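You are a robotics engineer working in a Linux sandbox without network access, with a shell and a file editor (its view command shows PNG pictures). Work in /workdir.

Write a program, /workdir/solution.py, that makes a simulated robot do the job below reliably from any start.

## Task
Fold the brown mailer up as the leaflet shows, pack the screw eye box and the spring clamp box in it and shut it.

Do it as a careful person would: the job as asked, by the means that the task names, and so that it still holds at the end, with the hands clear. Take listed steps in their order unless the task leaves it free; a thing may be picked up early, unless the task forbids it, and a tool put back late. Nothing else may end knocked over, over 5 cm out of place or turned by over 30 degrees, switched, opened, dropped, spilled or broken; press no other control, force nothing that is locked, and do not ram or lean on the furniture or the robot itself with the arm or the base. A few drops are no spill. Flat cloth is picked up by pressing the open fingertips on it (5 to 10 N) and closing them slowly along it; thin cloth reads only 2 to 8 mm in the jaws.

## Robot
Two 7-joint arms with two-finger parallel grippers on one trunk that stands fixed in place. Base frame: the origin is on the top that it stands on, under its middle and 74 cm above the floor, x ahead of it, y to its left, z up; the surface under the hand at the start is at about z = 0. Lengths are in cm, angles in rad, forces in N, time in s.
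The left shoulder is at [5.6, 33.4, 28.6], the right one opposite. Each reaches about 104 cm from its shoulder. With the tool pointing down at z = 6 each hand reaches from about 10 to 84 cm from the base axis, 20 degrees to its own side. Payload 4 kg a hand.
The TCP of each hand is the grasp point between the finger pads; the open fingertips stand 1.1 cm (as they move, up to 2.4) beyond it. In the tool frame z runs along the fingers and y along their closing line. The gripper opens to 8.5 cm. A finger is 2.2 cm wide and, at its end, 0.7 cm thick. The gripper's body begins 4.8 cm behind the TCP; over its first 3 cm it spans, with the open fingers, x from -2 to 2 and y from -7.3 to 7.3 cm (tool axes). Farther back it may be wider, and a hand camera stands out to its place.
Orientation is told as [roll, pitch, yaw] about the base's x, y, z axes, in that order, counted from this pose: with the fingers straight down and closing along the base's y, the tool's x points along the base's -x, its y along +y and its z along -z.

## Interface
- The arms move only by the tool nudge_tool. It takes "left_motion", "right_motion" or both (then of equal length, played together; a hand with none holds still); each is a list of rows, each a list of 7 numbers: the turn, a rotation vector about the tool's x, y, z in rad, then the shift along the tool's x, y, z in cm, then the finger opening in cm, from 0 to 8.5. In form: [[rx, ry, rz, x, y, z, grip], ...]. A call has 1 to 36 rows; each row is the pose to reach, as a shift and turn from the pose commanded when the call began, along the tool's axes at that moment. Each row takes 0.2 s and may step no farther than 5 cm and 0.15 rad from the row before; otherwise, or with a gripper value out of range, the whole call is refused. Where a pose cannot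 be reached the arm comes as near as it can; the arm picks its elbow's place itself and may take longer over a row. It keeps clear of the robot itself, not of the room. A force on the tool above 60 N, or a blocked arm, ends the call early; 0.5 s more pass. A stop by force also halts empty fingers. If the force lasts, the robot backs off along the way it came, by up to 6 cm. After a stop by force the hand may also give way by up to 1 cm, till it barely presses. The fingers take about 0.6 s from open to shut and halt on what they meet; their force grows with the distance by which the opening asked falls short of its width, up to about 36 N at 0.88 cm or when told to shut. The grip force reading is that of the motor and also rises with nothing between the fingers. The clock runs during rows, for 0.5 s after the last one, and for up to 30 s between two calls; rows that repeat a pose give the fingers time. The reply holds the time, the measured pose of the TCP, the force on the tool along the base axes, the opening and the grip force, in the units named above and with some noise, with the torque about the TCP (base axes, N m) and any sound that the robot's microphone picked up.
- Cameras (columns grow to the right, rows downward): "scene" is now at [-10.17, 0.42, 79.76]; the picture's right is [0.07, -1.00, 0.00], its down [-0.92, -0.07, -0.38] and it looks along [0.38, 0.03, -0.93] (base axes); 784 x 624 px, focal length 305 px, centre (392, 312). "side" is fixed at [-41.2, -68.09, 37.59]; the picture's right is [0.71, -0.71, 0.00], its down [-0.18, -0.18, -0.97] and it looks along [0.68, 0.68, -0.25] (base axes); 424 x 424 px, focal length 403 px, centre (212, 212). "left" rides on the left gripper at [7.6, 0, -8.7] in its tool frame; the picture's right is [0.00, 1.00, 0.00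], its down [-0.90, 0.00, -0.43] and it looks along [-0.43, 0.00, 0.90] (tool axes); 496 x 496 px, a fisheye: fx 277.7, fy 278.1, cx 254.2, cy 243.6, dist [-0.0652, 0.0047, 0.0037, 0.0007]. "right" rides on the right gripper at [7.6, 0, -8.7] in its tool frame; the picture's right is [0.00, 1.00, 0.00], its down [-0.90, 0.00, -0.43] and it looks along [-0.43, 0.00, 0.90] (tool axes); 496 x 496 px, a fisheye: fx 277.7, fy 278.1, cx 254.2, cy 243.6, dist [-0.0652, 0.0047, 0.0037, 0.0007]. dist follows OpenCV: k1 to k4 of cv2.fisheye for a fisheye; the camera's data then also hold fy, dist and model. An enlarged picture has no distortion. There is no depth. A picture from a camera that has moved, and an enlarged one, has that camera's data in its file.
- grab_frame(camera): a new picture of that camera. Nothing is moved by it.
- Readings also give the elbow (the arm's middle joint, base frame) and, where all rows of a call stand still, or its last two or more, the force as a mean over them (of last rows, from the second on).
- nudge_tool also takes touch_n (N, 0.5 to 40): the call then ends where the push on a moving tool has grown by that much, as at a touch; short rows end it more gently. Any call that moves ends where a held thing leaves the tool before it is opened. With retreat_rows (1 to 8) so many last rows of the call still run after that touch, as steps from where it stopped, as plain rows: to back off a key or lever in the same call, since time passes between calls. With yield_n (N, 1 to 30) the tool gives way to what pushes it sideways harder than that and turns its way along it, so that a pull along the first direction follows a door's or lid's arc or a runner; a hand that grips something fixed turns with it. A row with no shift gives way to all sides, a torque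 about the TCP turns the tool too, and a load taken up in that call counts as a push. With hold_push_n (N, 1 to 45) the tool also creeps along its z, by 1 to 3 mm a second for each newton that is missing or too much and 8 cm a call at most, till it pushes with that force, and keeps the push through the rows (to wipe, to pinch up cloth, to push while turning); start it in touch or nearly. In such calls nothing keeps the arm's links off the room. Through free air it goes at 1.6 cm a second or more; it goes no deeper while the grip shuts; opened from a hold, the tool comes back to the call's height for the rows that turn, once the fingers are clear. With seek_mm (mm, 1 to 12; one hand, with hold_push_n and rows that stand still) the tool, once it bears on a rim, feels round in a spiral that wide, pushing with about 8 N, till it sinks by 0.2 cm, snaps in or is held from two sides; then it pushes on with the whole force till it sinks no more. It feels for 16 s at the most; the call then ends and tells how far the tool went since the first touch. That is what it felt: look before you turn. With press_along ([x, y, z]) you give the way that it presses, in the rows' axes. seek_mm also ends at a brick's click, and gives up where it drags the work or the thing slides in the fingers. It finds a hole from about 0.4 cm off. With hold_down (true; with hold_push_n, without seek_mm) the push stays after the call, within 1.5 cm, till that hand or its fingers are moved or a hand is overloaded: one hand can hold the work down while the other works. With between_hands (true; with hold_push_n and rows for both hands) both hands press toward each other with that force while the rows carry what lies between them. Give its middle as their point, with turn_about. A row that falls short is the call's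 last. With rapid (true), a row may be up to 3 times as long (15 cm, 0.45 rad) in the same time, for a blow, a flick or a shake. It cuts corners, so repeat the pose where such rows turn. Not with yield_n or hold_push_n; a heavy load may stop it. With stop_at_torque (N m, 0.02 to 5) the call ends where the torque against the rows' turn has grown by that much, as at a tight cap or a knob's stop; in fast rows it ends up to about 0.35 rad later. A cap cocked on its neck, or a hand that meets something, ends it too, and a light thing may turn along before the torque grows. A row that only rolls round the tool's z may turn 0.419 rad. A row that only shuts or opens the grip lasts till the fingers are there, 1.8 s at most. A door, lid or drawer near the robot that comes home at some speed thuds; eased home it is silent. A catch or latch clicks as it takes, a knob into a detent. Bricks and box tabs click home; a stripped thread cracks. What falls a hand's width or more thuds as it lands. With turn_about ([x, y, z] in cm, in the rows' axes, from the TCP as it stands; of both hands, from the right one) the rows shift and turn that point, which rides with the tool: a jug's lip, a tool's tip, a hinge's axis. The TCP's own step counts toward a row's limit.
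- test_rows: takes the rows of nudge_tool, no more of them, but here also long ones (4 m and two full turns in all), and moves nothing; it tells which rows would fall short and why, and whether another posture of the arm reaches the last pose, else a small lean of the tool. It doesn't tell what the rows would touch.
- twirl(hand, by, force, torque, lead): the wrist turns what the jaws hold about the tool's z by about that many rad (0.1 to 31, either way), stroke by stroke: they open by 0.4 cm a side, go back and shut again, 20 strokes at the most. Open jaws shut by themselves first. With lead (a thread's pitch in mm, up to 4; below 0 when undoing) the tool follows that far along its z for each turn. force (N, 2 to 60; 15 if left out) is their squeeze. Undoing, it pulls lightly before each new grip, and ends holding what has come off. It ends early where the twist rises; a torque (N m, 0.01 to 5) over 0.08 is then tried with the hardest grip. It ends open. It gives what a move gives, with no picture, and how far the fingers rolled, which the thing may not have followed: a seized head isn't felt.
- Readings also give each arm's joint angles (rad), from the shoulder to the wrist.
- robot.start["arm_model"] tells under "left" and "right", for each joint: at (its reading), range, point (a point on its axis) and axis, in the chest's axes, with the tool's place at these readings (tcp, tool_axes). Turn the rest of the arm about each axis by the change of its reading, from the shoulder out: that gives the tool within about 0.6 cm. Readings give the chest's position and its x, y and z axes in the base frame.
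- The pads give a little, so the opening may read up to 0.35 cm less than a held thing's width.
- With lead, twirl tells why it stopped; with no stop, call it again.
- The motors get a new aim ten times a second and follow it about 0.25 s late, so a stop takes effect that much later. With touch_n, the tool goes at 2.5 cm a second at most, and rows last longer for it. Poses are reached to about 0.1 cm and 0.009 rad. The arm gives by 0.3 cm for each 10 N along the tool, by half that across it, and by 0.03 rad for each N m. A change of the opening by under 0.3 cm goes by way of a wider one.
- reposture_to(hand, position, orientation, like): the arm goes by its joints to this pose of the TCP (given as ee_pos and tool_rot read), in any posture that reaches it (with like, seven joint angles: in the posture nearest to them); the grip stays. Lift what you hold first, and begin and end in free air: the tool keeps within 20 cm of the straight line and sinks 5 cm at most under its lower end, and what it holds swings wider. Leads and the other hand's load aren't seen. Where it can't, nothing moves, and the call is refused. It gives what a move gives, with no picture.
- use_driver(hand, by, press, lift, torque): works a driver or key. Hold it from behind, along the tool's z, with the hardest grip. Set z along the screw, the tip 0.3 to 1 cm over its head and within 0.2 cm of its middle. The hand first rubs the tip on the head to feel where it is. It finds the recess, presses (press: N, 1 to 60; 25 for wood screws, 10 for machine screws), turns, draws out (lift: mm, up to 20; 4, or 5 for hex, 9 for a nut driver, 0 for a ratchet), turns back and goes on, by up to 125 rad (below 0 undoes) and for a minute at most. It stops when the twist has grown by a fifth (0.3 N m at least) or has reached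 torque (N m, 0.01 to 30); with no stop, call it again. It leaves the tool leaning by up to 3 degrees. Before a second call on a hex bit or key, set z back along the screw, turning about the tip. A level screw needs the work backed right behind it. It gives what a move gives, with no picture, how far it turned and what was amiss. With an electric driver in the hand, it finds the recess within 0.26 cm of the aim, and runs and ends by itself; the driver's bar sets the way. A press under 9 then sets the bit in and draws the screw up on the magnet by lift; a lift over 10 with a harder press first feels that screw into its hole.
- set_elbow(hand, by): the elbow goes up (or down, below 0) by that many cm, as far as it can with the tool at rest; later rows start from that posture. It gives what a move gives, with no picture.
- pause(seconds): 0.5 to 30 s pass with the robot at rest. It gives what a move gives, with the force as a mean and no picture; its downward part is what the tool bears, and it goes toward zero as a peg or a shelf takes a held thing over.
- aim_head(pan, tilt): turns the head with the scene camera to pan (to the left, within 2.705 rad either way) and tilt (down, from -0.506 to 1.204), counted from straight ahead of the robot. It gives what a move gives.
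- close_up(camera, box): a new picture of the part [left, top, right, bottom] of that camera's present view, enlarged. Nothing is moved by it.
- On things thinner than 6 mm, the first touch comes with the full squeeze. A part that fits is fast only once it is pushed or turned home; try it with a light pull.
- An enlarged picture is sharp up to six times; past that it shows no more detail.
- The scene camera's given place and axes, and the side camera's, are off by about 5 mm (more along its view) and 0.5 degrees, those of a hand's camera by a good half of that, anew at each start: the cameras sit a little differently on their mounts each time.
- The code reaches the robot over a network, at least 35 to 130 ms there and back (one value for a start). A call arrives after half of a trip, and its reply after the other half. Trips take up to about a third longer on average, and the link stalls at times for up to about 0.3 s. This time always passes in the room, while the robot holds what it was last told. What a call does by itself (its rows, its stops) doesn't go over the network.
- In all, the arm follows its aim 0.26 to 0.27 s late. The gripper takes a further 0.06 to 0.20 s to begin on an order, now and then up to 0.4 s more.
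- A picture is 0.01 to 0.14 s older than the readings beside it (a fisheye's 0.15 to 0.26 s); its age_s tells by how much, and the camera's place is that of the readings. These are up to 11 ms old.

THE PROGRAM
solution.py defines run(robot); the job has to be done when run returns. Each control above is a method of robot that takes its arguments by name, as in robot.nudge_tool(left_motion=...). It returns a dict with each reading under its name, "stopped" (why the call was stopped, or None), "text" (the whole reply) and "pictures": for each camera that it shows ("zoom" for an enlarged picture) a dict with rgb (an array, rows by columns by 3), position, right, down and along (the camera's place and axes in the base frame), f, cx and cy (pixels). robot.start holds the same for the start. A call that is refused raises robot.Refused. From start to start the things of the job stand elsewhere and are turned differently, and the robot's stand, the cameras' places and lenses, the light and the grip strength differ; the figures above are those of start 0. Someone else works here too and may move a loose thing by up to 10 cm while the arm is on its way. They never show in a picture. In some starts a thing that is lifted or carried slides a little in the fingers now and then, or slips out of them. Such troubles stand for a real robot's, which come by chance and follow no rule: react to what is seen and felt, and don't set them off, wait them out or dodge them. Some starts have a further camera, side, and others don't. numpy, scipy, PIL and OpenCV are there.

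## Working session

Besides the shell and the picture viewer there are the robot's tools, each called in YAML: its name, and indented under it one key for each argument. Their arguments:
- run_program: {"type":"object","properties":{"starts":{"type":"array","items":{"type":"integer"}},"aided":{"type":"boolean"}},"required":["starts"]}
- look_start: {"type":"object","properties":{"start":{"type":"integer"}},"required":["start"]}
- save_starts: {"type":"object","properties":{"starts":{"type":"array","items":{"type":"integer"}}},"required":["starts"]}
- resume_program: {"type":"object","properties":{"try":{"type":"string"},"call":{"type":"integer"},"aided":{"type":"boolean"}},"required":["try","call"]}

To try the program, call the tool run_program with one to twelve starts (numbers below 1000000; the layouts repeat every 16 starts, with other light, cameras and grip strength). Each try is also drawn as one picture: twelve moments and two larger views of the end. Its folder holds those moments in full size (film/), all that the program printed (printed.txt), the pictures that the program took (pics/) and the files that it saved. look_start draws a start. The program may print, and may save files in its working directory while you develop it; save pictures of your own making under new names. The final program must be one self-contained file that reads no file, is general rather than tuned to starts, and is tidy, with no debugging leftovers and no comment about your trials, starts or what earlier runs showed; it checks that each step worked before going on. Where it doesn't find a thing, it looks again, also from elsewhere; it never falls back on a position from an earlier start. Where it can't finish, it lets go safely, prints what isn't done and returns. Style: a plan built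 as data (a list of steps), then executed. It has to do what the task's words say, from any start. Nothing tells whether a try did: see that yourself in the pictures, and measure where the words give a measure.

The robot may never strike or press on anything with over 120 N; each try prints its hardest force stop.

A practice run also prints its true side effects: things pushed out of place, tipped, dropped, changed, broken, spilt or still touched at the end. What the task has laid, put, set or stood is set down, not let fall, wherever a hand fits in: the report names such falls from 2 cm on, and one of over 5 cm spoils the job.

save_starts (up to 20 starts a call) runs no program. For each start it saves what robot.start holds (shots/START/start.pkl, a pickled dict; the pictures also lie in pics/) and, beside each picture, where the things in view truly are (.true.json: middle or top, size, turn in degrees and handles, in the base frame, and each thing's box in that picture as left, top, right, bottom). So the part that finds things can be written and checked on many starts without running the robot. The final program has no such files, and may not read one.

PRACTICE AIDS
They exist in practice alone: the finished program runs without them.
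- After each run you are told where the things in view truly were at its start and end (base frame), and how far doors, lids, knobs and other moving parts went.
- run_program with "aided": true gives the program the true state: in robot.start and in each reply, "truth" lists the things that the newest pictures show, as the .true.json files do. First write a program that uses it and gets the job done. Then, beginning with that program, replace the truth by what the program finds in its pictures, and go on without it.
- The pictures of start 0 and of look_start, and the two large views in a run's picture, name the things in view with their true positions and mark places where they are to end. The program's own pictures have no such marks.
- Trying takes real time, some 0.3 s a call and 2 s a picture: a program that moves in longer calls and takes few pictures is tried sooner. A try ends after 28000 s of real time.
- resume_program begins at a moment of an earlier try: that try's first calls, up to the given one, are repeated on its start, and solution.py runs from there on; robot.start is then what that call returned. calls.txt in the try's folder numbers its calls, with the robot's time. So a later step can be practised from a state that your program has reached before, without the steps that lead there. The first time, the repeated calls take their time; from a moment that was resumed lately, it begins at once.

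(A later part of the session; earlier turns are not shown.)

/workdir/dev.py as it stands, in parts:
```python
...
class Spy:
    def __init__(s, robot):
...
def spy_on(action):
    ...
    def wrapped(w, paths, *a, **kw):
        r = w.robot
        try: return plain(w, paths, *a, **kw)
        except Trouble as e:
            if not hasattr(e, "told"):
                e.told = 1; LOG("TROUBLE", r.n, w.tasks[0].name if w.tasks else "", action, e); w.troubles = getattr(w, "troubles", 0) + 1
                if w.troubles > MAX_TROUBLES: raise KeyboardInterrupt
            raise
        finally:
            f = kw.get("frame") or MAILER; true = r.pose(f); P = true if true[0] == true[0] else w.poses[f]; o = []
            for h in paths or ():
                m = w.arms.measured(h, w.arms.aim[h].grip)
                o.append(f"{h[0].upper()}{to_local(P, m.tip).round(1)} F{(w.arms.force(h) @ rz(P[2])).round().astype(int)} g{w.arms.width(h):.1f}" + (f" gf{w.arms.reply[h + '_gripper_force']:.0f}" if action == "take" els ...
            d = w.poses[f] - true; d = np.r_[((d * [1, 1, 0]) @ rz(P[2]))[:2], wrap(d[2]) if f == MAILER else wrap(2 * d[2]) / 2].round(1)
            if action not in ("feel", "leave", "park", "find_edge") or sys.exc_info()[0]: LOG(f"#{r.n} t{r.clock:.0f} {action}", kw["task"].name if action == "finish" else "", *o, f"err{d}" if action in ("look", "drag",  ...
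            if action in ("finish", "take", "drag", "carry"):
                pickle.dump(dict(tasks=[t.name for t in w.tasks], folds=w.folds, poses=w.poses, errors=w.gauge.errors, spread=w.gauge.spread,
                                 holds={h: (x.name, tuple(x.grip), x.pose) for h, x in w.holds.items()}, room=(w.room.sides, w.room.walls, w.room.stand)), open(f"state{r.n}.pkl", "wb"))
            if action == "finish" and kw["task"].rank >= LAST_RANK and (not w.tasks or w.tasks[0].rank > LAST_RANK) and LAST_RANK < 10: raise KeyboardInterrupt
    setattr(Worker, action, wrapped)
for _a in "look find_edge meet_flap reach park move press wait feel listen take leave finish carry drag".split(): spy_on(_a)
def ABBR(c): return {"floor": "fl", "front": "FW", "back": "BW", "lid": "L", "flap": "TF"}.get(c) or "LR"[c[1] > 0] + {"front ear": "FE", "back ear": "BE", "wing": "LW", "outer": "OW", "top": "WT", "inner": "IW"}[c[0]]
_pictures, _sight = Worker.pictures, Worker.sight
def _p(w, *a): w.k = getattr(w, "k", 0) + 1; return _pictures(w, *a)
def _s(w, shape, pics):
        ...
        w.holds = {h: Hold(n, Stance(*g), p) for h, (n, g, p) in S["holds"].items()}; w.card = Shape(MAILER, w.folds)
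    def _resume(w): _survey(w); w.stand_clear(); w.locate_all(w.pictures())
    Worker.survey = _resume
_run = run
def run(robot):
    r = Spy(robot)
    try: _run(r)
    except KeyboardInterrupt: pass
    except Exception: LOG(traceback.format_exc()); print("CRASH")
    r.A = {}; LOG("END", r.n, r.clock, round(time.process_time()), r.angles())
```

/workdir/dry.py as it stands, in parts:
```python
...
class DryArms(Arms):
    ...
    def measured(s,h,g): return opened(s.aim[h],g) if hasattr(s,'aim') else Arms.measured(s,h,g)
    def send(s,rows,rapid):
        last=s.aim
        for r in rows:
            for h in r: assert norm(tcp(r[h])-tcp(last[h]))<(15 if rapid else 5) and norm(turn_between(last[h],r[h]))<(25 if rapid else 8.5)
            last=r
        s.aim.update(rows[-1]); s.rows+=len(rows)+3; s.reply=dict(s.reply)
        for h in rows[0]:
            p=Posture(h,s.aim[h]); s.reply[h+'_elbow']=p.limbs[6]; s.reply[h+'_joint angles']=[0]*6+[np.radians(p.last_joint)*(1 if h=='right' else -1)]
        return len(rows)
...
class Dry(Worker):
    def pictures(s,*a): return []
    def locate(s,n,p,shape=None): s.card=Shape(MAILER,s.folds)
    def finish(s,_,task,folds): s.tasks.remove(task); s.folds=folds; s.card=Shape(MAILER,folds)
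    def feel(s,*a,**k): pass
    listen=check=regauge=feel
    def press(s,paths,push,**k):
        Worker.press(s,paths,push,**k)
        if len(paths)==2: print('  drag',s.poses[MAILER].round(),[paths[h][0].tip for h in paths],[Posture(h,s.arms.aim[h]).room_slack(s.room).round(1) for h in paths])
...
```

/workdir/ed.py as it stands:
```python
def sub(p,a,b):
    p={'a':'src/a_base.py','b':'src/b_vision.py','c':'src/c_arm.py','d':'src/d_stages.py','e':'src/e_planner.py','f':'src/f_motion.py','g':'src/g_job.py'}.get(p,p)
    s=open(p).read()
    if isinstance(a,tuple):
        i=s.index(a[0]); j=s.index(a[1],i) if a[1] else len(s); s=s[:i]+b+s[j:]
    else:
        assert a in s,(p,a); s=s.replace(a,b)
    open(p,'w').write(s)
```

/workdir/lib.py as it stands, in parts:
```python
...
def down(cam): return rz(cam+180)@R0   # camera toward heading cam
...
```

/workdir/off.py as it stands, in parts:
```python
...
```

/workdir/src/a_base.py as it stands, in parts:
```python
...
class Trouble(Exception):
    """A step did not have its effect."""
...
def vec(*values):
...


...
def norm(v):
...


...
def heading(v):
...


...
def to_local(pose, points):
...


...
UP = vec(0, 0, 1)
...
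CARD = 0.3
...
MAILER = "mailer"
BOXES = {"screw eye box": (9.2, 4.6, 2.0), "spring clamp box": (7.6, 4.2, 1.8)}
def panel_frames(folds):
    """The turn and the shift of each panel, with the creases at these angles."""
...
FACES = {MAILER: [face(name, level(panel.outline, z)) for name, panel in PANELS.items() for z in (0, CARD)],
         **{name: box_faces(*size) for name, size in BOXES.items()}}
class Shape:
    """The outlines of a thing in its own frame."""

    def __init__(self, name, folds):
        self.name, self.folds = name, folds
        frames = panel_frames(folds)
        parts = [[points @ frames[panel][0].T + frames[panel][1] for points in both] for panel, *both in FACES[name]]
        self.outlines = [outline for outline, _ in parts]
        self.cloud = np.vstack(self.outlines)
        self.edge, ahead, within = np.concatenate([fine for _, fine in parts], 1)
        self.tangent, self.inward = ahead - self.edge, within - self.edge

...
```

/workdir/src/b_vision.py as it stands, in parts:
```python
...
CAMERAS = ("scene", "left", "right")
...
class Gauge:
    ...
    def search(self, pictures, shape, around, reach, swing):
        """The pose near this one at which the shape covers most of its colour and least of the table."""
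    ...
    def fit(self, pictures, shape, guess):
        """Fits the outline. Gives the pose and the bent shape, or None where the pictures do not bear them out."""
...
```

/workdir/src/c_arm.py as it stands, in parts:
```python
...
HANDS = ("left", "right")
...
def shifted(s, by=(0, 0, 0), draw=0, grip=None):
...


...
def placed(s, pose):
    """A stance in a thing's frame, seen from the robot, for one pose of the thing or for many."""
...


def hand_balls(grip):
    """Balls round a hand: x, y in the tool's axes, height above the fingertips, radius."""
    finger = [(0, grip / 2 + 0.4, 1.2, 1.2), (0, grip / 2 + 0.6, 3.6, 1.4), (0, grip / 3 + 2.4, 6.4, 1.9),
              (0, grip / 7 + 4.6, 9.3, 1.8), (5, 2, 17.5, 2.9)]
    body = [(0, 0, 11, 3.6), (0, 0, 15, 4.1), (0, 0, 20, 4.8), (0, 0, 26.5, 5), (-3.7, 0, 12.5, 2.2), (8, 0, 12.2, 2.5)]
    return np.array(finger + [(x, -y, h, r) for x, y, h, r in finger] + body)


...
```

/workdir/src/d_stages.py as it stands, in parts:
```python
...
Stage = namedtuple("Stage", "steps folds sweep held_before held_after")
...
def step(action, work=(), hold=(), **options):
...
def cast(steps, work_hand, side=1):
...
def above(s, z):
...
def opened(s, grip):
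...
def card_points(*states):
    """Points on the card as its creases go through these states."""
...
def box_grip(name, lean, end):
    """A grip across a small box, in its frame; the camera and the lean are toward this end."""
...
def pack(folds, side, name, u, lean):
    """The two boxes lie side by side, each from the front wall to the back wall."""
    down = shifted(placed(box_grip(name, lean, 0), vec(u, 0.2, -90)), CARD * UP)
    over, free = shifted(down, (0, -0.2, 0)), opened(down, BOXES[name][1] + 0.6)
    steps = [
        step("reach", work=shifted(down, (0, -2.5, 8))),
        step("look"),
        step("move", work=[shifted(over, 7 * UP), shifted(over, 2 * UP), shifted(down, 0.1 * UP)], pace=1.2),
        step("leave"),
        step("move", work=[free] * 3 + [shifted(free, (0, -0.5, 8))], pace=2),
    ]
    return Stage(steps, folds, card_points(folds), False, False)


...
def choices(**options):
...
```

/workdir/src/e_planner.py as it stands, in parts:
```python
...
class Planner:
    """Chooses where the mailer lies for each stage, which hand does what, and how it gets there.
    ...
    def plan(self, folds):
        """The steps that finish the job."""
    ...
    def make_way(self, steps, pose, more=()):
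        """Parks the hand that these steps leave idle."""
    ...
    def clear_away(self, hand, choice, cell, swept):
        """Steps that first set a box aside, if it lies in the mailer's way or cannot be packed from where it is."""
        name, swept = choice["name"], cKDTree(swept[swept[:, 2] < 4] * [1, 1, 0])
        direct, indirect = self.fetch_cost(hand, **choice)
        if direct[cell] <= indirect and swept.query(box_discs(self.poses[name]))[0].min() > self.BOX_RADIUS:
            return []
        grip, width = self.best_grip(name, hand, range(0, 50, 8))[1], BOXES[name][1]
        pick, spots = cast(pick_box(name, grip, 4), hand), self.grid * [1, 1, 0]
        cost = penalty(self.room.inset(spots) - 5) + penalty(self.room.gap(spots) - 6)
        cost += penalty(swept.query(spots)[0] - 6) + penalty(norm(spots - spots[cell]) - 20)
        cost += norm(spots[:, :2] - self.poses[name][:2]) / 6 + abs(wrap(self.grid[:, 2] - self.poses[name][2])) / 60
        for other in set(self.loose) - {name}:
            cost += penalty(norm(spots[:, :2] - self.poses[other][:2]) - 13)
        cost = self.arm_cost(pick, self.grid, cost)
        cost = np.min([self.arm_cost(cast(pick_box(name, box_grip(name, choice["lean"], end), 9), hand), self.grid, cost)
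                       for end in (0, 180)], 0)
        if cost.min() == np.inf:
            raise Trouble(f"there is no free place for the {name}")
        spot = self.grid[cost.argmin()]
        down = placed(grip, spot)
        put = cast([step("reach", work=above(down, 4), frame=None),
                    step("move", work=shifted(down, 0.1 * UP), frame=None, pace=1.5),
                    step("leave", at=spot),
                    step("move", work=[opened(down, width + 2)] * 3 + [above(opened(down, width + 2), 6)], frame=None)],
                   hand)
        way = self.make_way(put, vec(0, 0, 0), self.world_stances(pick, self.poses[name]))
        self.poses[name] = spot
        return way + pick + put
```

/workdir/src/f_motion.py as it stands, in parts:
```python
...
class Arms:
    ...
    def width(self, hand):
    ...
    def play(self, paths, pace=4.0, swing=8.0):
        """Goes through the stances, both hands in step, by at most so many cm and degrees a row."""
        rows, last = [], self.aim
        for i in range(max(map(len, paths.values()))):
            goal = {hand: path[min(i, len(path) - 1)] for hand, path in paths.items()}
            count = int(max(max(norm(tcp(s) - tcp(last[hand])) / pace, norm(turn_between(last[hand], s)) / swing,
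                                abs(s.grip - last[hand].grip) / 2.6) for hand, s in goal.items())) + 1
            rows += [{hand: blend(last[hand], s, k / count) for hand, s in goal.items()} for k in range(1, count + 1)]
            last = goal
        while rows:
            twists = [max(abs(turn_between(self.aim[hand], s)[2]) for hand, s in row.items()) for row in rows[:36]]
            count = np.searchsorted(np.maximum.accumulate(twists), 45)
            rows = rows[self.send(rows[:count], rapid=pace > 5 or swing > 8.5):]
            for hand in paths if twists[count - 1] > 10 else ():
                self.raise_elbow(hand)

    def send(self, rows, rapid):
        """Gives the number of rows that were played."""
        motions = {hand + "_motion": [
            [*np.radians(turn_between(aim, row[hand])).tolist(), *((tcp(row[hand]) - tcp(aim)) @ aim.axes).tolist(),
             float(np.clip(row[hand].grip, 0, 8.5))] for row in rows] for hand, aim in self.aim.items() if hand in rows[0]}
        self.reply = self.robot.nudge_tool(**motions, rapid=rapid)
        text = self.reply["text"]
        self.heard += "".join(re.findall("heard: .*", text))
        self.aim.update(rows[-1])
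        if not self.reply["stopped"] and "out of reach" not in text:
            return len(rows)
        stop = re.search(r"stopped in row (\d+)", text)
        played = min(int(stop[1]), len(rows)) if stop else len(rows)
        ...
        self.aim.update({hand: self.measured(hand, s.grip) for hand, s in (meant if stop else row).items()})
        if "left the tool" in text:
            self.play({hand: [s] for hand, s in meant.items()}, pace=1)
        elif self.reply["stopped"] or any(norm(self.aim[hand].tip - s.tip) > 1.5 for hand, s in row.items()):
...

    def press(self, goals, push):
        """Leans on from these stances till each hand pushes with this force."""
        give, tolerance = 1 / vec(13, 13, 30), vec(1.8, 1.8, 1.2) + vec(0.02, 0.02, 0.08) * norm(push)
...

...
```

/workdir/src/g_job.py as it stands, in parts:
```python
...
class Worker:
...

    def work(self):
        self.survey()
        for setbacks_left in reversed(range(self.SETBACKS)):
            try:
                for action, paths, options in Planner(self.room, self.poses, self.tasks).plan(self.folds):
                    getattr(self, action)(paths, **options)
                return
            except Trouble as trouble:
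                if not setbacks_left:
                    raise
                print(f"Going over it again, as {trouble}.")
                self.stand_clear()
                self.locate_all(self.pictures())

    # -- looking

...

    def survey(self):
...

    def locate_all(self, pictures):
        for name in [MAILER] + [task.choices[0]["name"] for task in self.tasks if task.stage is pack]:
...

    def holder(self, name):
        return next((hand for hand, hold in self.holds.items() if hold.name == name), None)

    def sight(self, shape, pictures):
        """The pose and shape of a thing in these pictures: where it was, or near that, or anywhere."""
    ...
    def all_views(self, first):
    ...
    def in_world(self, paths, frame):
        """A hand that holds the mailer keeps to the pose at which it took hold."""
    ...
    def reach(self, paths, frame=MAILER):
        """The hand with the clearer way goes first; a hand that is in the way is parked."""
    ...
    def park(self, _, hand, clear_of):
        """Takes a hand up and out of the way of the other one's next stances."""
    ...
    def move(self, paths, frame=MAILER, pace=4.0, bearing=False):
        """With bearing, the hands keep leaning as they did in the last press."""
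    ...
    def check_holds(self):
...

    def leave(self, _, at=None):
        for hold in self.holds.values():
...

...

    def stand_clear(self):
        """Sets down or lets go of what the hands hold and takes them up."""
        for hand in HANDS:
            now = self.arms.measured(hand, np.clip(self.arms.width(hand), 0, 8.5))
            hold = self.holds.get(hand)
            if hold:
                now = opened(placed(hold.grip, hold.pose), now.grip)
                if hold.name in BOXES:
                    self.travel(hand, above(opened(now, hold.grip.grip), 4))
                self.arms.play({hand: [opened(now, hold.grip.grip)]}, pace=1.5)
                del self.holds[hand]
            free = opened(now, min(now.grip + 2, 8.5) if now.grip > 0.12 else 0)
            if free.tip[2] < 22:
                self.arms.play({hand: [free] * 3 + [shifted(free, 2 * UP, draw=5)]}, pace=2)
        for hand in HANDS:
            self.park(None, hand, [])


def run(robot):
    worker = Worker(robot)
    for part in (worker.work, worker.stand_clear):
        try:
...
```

View /workdir/v/o.png

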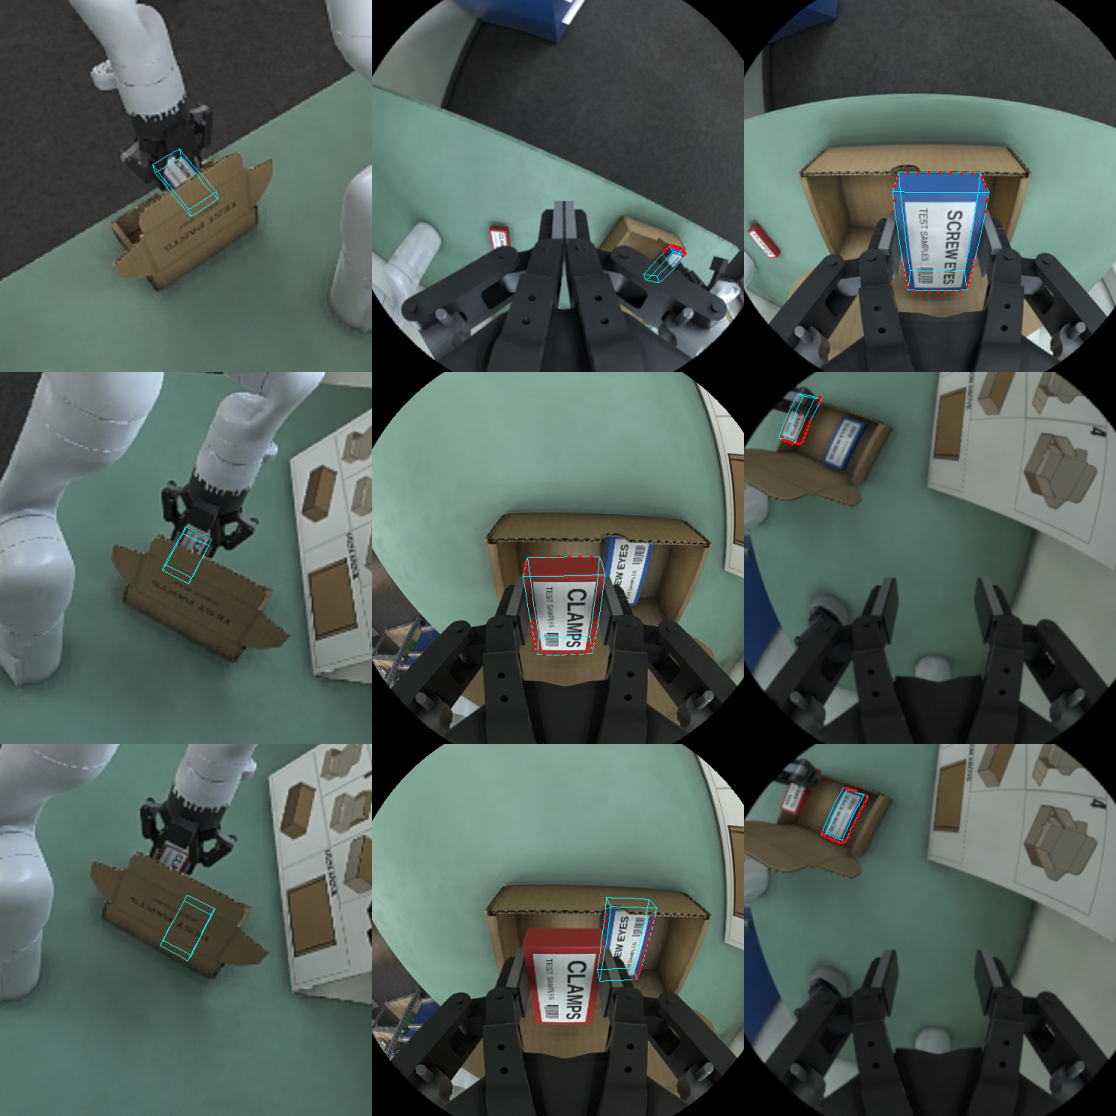

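```bash
cd /workdir && python3 - <<'E'
from ed import sub
sub('a','''    def __init__(self, name, folds):
        self.name, self.folds = name, folds
        frames = panel_frames(folds)
        parts = [[points @ frames[panel][0].T + frames[panel][1] for points in both] for panel, *both in FACES[name]]
''','''    def __init__(self, name, folds, lift=0.0):
        self.name, self.folds = name, folds
        frames = panel_frames(folds)
        parts = [[points @ frames[panel][0].T + frames[panel][1] + lift * UP for points in both]
                 for panel, *both in FACES[name]]
''')
sub('d',('    down = shifted(placed(box_grip(name, lean, 0)','    return Stage(steps, folds, card_points(folds), False, False)'),'''    down = shifted(placed(box_grip(name, lean, 0), vec(u, 0.2, -90)), CARD * UP)
    free = opened(down, BOXES[name][1] + 0.6)
    steps = [
        step("reach", work=shifted(down, (0, -2.5, 8))),
        step("look"),
        step("set_down", work=[shifted(down, 7 * UP), free]),
        step("move", work=shifted(free, (0, -0.5, 8)), pace=2),
        step("see_packed", name=name),
    ]
''')
sub('e',('        down = placed(grip, spot)\n','        way = self.make_way(put'),'''        down = placed(grip, spot)
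        put = cast([step("reach", work=above(down, 4), frame=None),
                    step("set_down", work=[above(down, 4), opened(down, width + 2)], frame=None),
                    step("move", work=above(opened(down, width + 2), 6), frame=None)], hand)
''')
sub('f','rows = rows[self.send(rows[:count], rapid=pace > 5 or swing > 8.5):]','rows = rows[self.send(rows[:count], rapid=pace > 5 or swing > 8.5):]')
sub('f','def send(self, rows, rapid):','def send(self, rows, **options):')
sub('f','nudge_tool(**motions, rapid=rapid)','nudge_tool(**motions, **options)')
sub('f','''        if "left the tool" in text:
''','''        if "touch_n" in options:
            return played
        if "left the tool" in text:
''')
sub('f','''    def press(self, goals, push):
''','''    def put_down(self, hand, s):
        """Lowers a load to this stance, or till it touches, and opens the fingers."""
        holding = opened(s, self.aim[hand].grip)
        self.play({hand: [shifted(holding, 2.4 * UP)]}, pace=1.2)
        self.send([{hand: shifted(holding, z * UP)} for z in np.arange(2.2, -0.3, -0.2)], touch_n=6)
        self.play({hand: [opened(self.measured(hand, holding.grip), s.grip)] * 4})

    def press(self, goals, push):
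''')
sub('g',('    def work(self):','    # -- looking'),'''    def work(self):
        self.survey()
        for setbacks in range(self.SETBACKS):
            try:
                if setbacks:
                    self.stand_clear()
                    self.take_stock()
                for action, paths, options in Planner(self.room, self.poses, self.tasks).plan(self.folds):
                    getattr(self, action)(paths, **options)
                return
            except (Trouble, self.robot.Refused) as trouble:
                print(f"A setback: {trouble}.")

''')
sub('g',('    def locate_all(self, pictures):','    def holder('),'''    def take_stock(self):
        pictures = self.pictures()
        self.locate(MAILER, self.all_views(pictures))
        for task in [task for task in self.tasks if task.stage is pack]:
            self.locate(task.choices[0]["name"], self.all_views(pictures))
            if self.is_inside(task.choices[0]["name"]):
                self.tasks.remove(task)

    def is_inside(self, name):
        walled = all(("inner", side) in self.folds for side in (1, -1))
        return walled and (abs(to_local(self.poses[MAILER], self.poses[name] * [1, 1, 0])) < [7.5, 4, 1]).all()

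''')
sub('g',('    def leave(self, _, at=None):','    def finish('),'''    def leave(self, _):
        self.holds = {}

    def set_down(self, paths, frame=MAILER):
        """Sees how a box sits in the fingers, and makes up for that in putting it down."""
        (hand, (over, down)), = self.in_world(paths, frame).items()
        name, grip, _ = self.holds[hand]
        now = self.arms.measured(hand, self.arms.width(hand))
        pose, shape, pictures = pose_of(grip, now), Shape(name, {}, now.tip[2] - grip.tip[2]), self.pictures([hand])
        found = self.gauge.fit(pictures, shape, self.gauge.search(pictures, shape, pose, 4, 10))
        slid = (found[0] - pose) * [1, 1, 0] if found else np.zeros(3)
        self.check_holds()
        if norm(slid) > 1.6:
            raise Trouble(f"the {name} has slid in the fingers")
        self.arms.play({hand: [shifted(over, -slid)]}, pace=1.2)
        self.arms.put_down(hand, shifted(down, -slid))
        self.poses[name], self.holds = pose_of(grip, down), {}

    def see_packed(self, _, name):
        found = self.sight(Shape(name, {}, CARD), self.pictures())
        self.poses[name] = found[0] if found else self.poses[name]
        if not self.is_inside(name):
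            raise Trouble(f"the {name} is not in the mailer")

''')
sub('g',('    def stand_clear(self):','def run(robot)'),'''    def stand_clear(self):
        """Puts back or lets go of what the hands hold and takes them up."""
        for hand in HANDS:
            now, hold = self.arms.measured(hand, np.clip(self.arms.width(hand), 0, 8.5)), self.holds.get(hand)
            free = opened(now, min(now.grip + 2, 8.5) if now.grip > 0.12 else 0)
            if hold:
                home = placed(hold.grip, hold.pose)
                free = opened(home, free.grip)
                if hold.name == MAILER:
                    self.arms.play({hand: [home]}, pace=1.5)
                else:
                    self.reach({hand: [above(home, 4)]}, None)
                    self.arms.put_down(hand, free)
                del self.holds[hand]
            if free.tip[2] < 22:
                self.arms.play({hand: [free] * 3 + [shifted(free, 2 * UP, draw=5)]}, pace=2)
        for hand in HANDS:
            self.park(None, hand, [])


''')
sub('c','''def hand_balls(grip):''','''def pose_of(grip, s):
    """The pose of a thing that a hand in this stance holds by this grip."""
    rotation = s.axes @ grip.axes.T
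    return vec(*(s.tip - rotation @ grip.tip)[:2], heading(rotation[:, 0]))


def hand_balls(grip):''')
sub('dev.py','take leave finish carry drag','take leave finish carry drag set_down see_packed')
sub('dev.py','if action in ("look", "finish")','if action in ("look", "finish", "set_down", "see_packed")')
sub('dev.py','w.locate_all(w.pictures())','w.take_stock()')
sub('dev.py','def _p(w, *a): w.k = getattr(w, "k", 0) + 1; return _pictures(w, *a)','def _p(w, cams=CAMERAS): w.k = getattr(w, "k", 0) + 1; return [p for p in _pictures(w) if p.camera in cams]')
sub('dev.py','f = kw.get("frame") or MAILER;','f = kw.get("frame") or kw.get("name") or MAILER;')
sub('dry.py','def send(s,rows,rapid):','def send(s,rows,rapid=False,**k):')
sub('dry.py','listen=check=regauge=feel','listen=see_packed=feel\n    def set_down(s,paths,frame=MAILER): s.move(paths,frame); (h,p),=s.in_world(paths,frame).items(); s.poses[s.holds[h].name]=pose_of(s.holds[h].grip,p[-1]); s.holds={}')
E
time V=1 ./dr $(seq 0 15) | cut -c1-330
```

```text
1 316 DRAG(22,-18,151) L+ fron >(26,-14,-179) back crea L+ >(22,-14,151) ears R- >(28,-14,71) ears >(28,-10,81) side >(30,0,91) L+ >(30,1,101) side >(26,-10,81) Rscr pack Rspr pack R- >(26,-10,71) flap[Loth1.2] >(28,-6,81) wing shut
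1 ok 423.0 s
0 607 Rspr DRAG(15,4,-209) DRAG(19,4,-229) R- fron >>(27,-9,131) back[Lj71.2] >(33,-27,131) crea R- >>>>>(23,-9,61) ears[Lnear0.1,Lroom-0.0] >>(23,-15,151) L+ >(21,-15,151) ears >(21,-13,141) side R- >(29,-13,91) side >(25,-11,91) Lscr pack Rspr pack L+ >>(31,-11,101) flap[Roth0.8] >>>(23,-1,91) wing shut
0 ok 626.0 s
2 342 Lscr DRAG(24,-6,134) R- fron >(26,-6,134) back >(28,-8,134) crea R- >(28,-10,64) ears >>(20,-14,144) L+ ears >(22,-14,144) side R- >(28,-14,84) side Lscr pack Rspr pack R- >(26,-14,74) flap >(28,-6,84) wing shut
2 ok 479.0 s
3 431 DRAG(31,36,-3) R- fron >(33,30,27) back >(33,26,27) crea L+ >>(29,26,107) ears >>>(27,30,27) R- ears >(29,30,27) side >>>(29,20,-143) R+ side >(31,20,157) Lscr pack Rspr pack R- >(29,26,97) flap >(29,26,87) wing[Lnear0.7,Rfar1.0,Rj70.7] shut
3 ok 524.0 s
5 496 Rspr L+ fron >>(39,34,31) R- back >(39,34,41) crea L+ >>>>>(29,30,111) ears >(29,30,101) R- >(31,32,91) ears side >(31,30,91) L- >>>>(33,22,-149) R+ side >(41,24,-149) Lscr pack Rspr pack L+ >>>(43,30,41) flap >(31,30,81) wing[Rfar-0.3,Rj7-0.3,Rroom0.2] shut
5 ok 571.0 s
4 868 Lscr DRAG(8,16,-93) DRAG(8,16,-73) DRAG(8,26,-73) DRAG(14,26,7) DRAG(20,26,17) R- fron >(32,30,27) back >(32,36,47) crea L+ >>>(26,34,107) ears[Rfar0.9,Rj7-0.2,Rroom-0.8] >>(20,20,27) R- >(18,20,27) ears >(20,20,37) side >(20,18,37) L+ >(26,16,87) side[Rnear0.9] >(22,12,87) Lscr pack Lspr pack R+ >>(20,14,-133) flap >>(20,
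4 ok 624.0 s
6 555 Rscr Lspr R- fron >>(22,-12,-165) L+ back crea R+ >(20,-12,-175) ears >>>(20,11,35) R- ears side L+ >>(26,9,95) side >(22,9,95) Rscr pack Lspr pack L+ >(22,9,115) flap[Rnear0.9,Roth1.1] >>(24,3,95) wing shut
6 ok 537.0 s
7 365 R- fron[Lj70.7] >>(26,-14,-178) L+ back crea L+ >(22,-14,152) ears R- >(28,-14,72) ears >(28,-10,82) side >(28,0,92) L+ >(28,13,92) side >(30,13,92) Rscr pack Rspr pack L+ >(28,13,102) flap >(28,5,92) wing shut
7 ok 409.0 s
8 412 DRAG(22,-12,-192) L+ fron >(22,-12,-172) back crea L+ >(22,-14,148) ears R- >>(26,-14,68) ears >(26,-14,88) side >(26,-2,88) L+ >(26,7,98) side >(24,-10,78) Rscr pack Rspr pack R- >(24,-10,68) flap[Loth1.0] >>(26,-4,88) wing shut
   tight right -0.8 [ -22.   38.   27. -158.    0.   -0.] [30. 38.  4.  8. -7.  9.] 
 via [  4.  38.  16. -75.  -4.   5.] 
 [1 1 1 1 1 5 9 9 9 9 9 9 9 9 9 9] 
 [1 1 1 1 1 5 5 5 5 5 5 4 4 5 5 5] 
 [ 9  9  9  9  9  9  9  9  9  9  5  0  0  0 -1 -1] 
 [9 9 9 9 9 9 9 9 9 9 9 8 8 6 5 4]
8 ok 489.0 s
9 486 Rscr DRAG(20,-7,104) DRAG(20,-7,84) R- fron >>>(22,-11,-166) L+ back crea R+ >(20,-11,-176) ears >>>>>>>(20,14,34) R- ears side L+ >(26,10,94) side >(26,4,94) Rscr pack Rspr pack L+ >>(26,14,104) flap >>(26,4,94) wing shut
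9 ok 569.0 s
10 524 Lscr Rspr L+ fron >>(35,33,19) R- back >>(33,29,29) crea R- >>(29,31,19) ears >(29,31,9) R+ >>(37,37,-91) ears[Lnear0.7] >(35,37,-91) side[Rj71.0] >>>>(29,31,9) R- >(33,31,19) side >(37,31,19) Lscr pack Rspr pack L+ >(41,31,39) flap[Rj70.9] >(33,29,79) wing[Rfar0.2,Rj7-0.3,Rroom0.3] shut
10 ok 540.0 s
11 535 Rscr L- fron >(22,-11,-171) L+ back crea L+ >>(20,-15,149) ears R- >>>>(24,-9,59) ears >(24,-7,79) side >(24,-1,89) L+ >>(26,6,99) side >>(24,-3,89) Rscr pack Rspr pack R- >>(24,-11,69) flap >>(24,-3,89) wing shut
11 ok 499.0 s
13 492 R- fron >(22,-11,-160) L+ back >(22,-13,-170) crea L+ >(22,-15,150) ears R- >>>(26,-15,70) ears >>(26,-9,80) side >>(26,0,90) L+ >>(26,6,100) side >(26,2,90) Rscr pack Lspr pack L+ >>(26,8,110) flap[Rnear1.1,Roth1.1] >>(26,2,90) wing shut
13 ok 474.0 s
12 622 Rspr R- fron[Rroom0.7] >>>>>(19,-18,142) L+ >(31,-30,152) back >(31,-32,142) crea[Rroom0.3] L+ >(27,-30,142) ears >(25,-20,142) R+ >>>>>(19,19,32) R- ears >(21,19,42) side >(21,17,32) L+ >(27,13,92) side >(23,13,92) Rscr pack Rspr pack R- >(29,23,92) flap >(23,3,92) wing[Rroom1.2] shut
12 ok 525.0 s
14 526 Rscr DRAG(21,-5,88) R- fron >>>>(23,-13,-172) L+ back crea L+ >>(19,-15,168) ears >>(17,16,-2) R- >(17,16,8) ears side >(19,16,-2) L+ >>(25,8,98) side >(23,6,98) Rscr pack Rspr pack L+ >>(25,12,108) flap[Rnear1.0] >>(25,2,88) wing shut
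14 ok 518.0 s
15 773 Rscr Lspr DRAG(17,4,56) L+ fron >>>(31,32,36) R- back crea[Lroom0.1] R- >>(27,28,36) ears >>(23,24,26) L+ >>>>(25,-36,86) ears side >(19,-8,86) R- >(25,-10,86) side >(19,8,106) Rscr pack Lspr pack R+ >>>(19,14,-134) flap >>>>(21,0,86) wing[Rj70.9,Rroom0.9] shut
15 ok 559.0 s
real	3m38.500s
user	6m51.478s
sys	0m15.034s
```

```bash
cd /workdir && ./mk 10 4 && cp -r src old/src_066
```

```text
19:43:09
```

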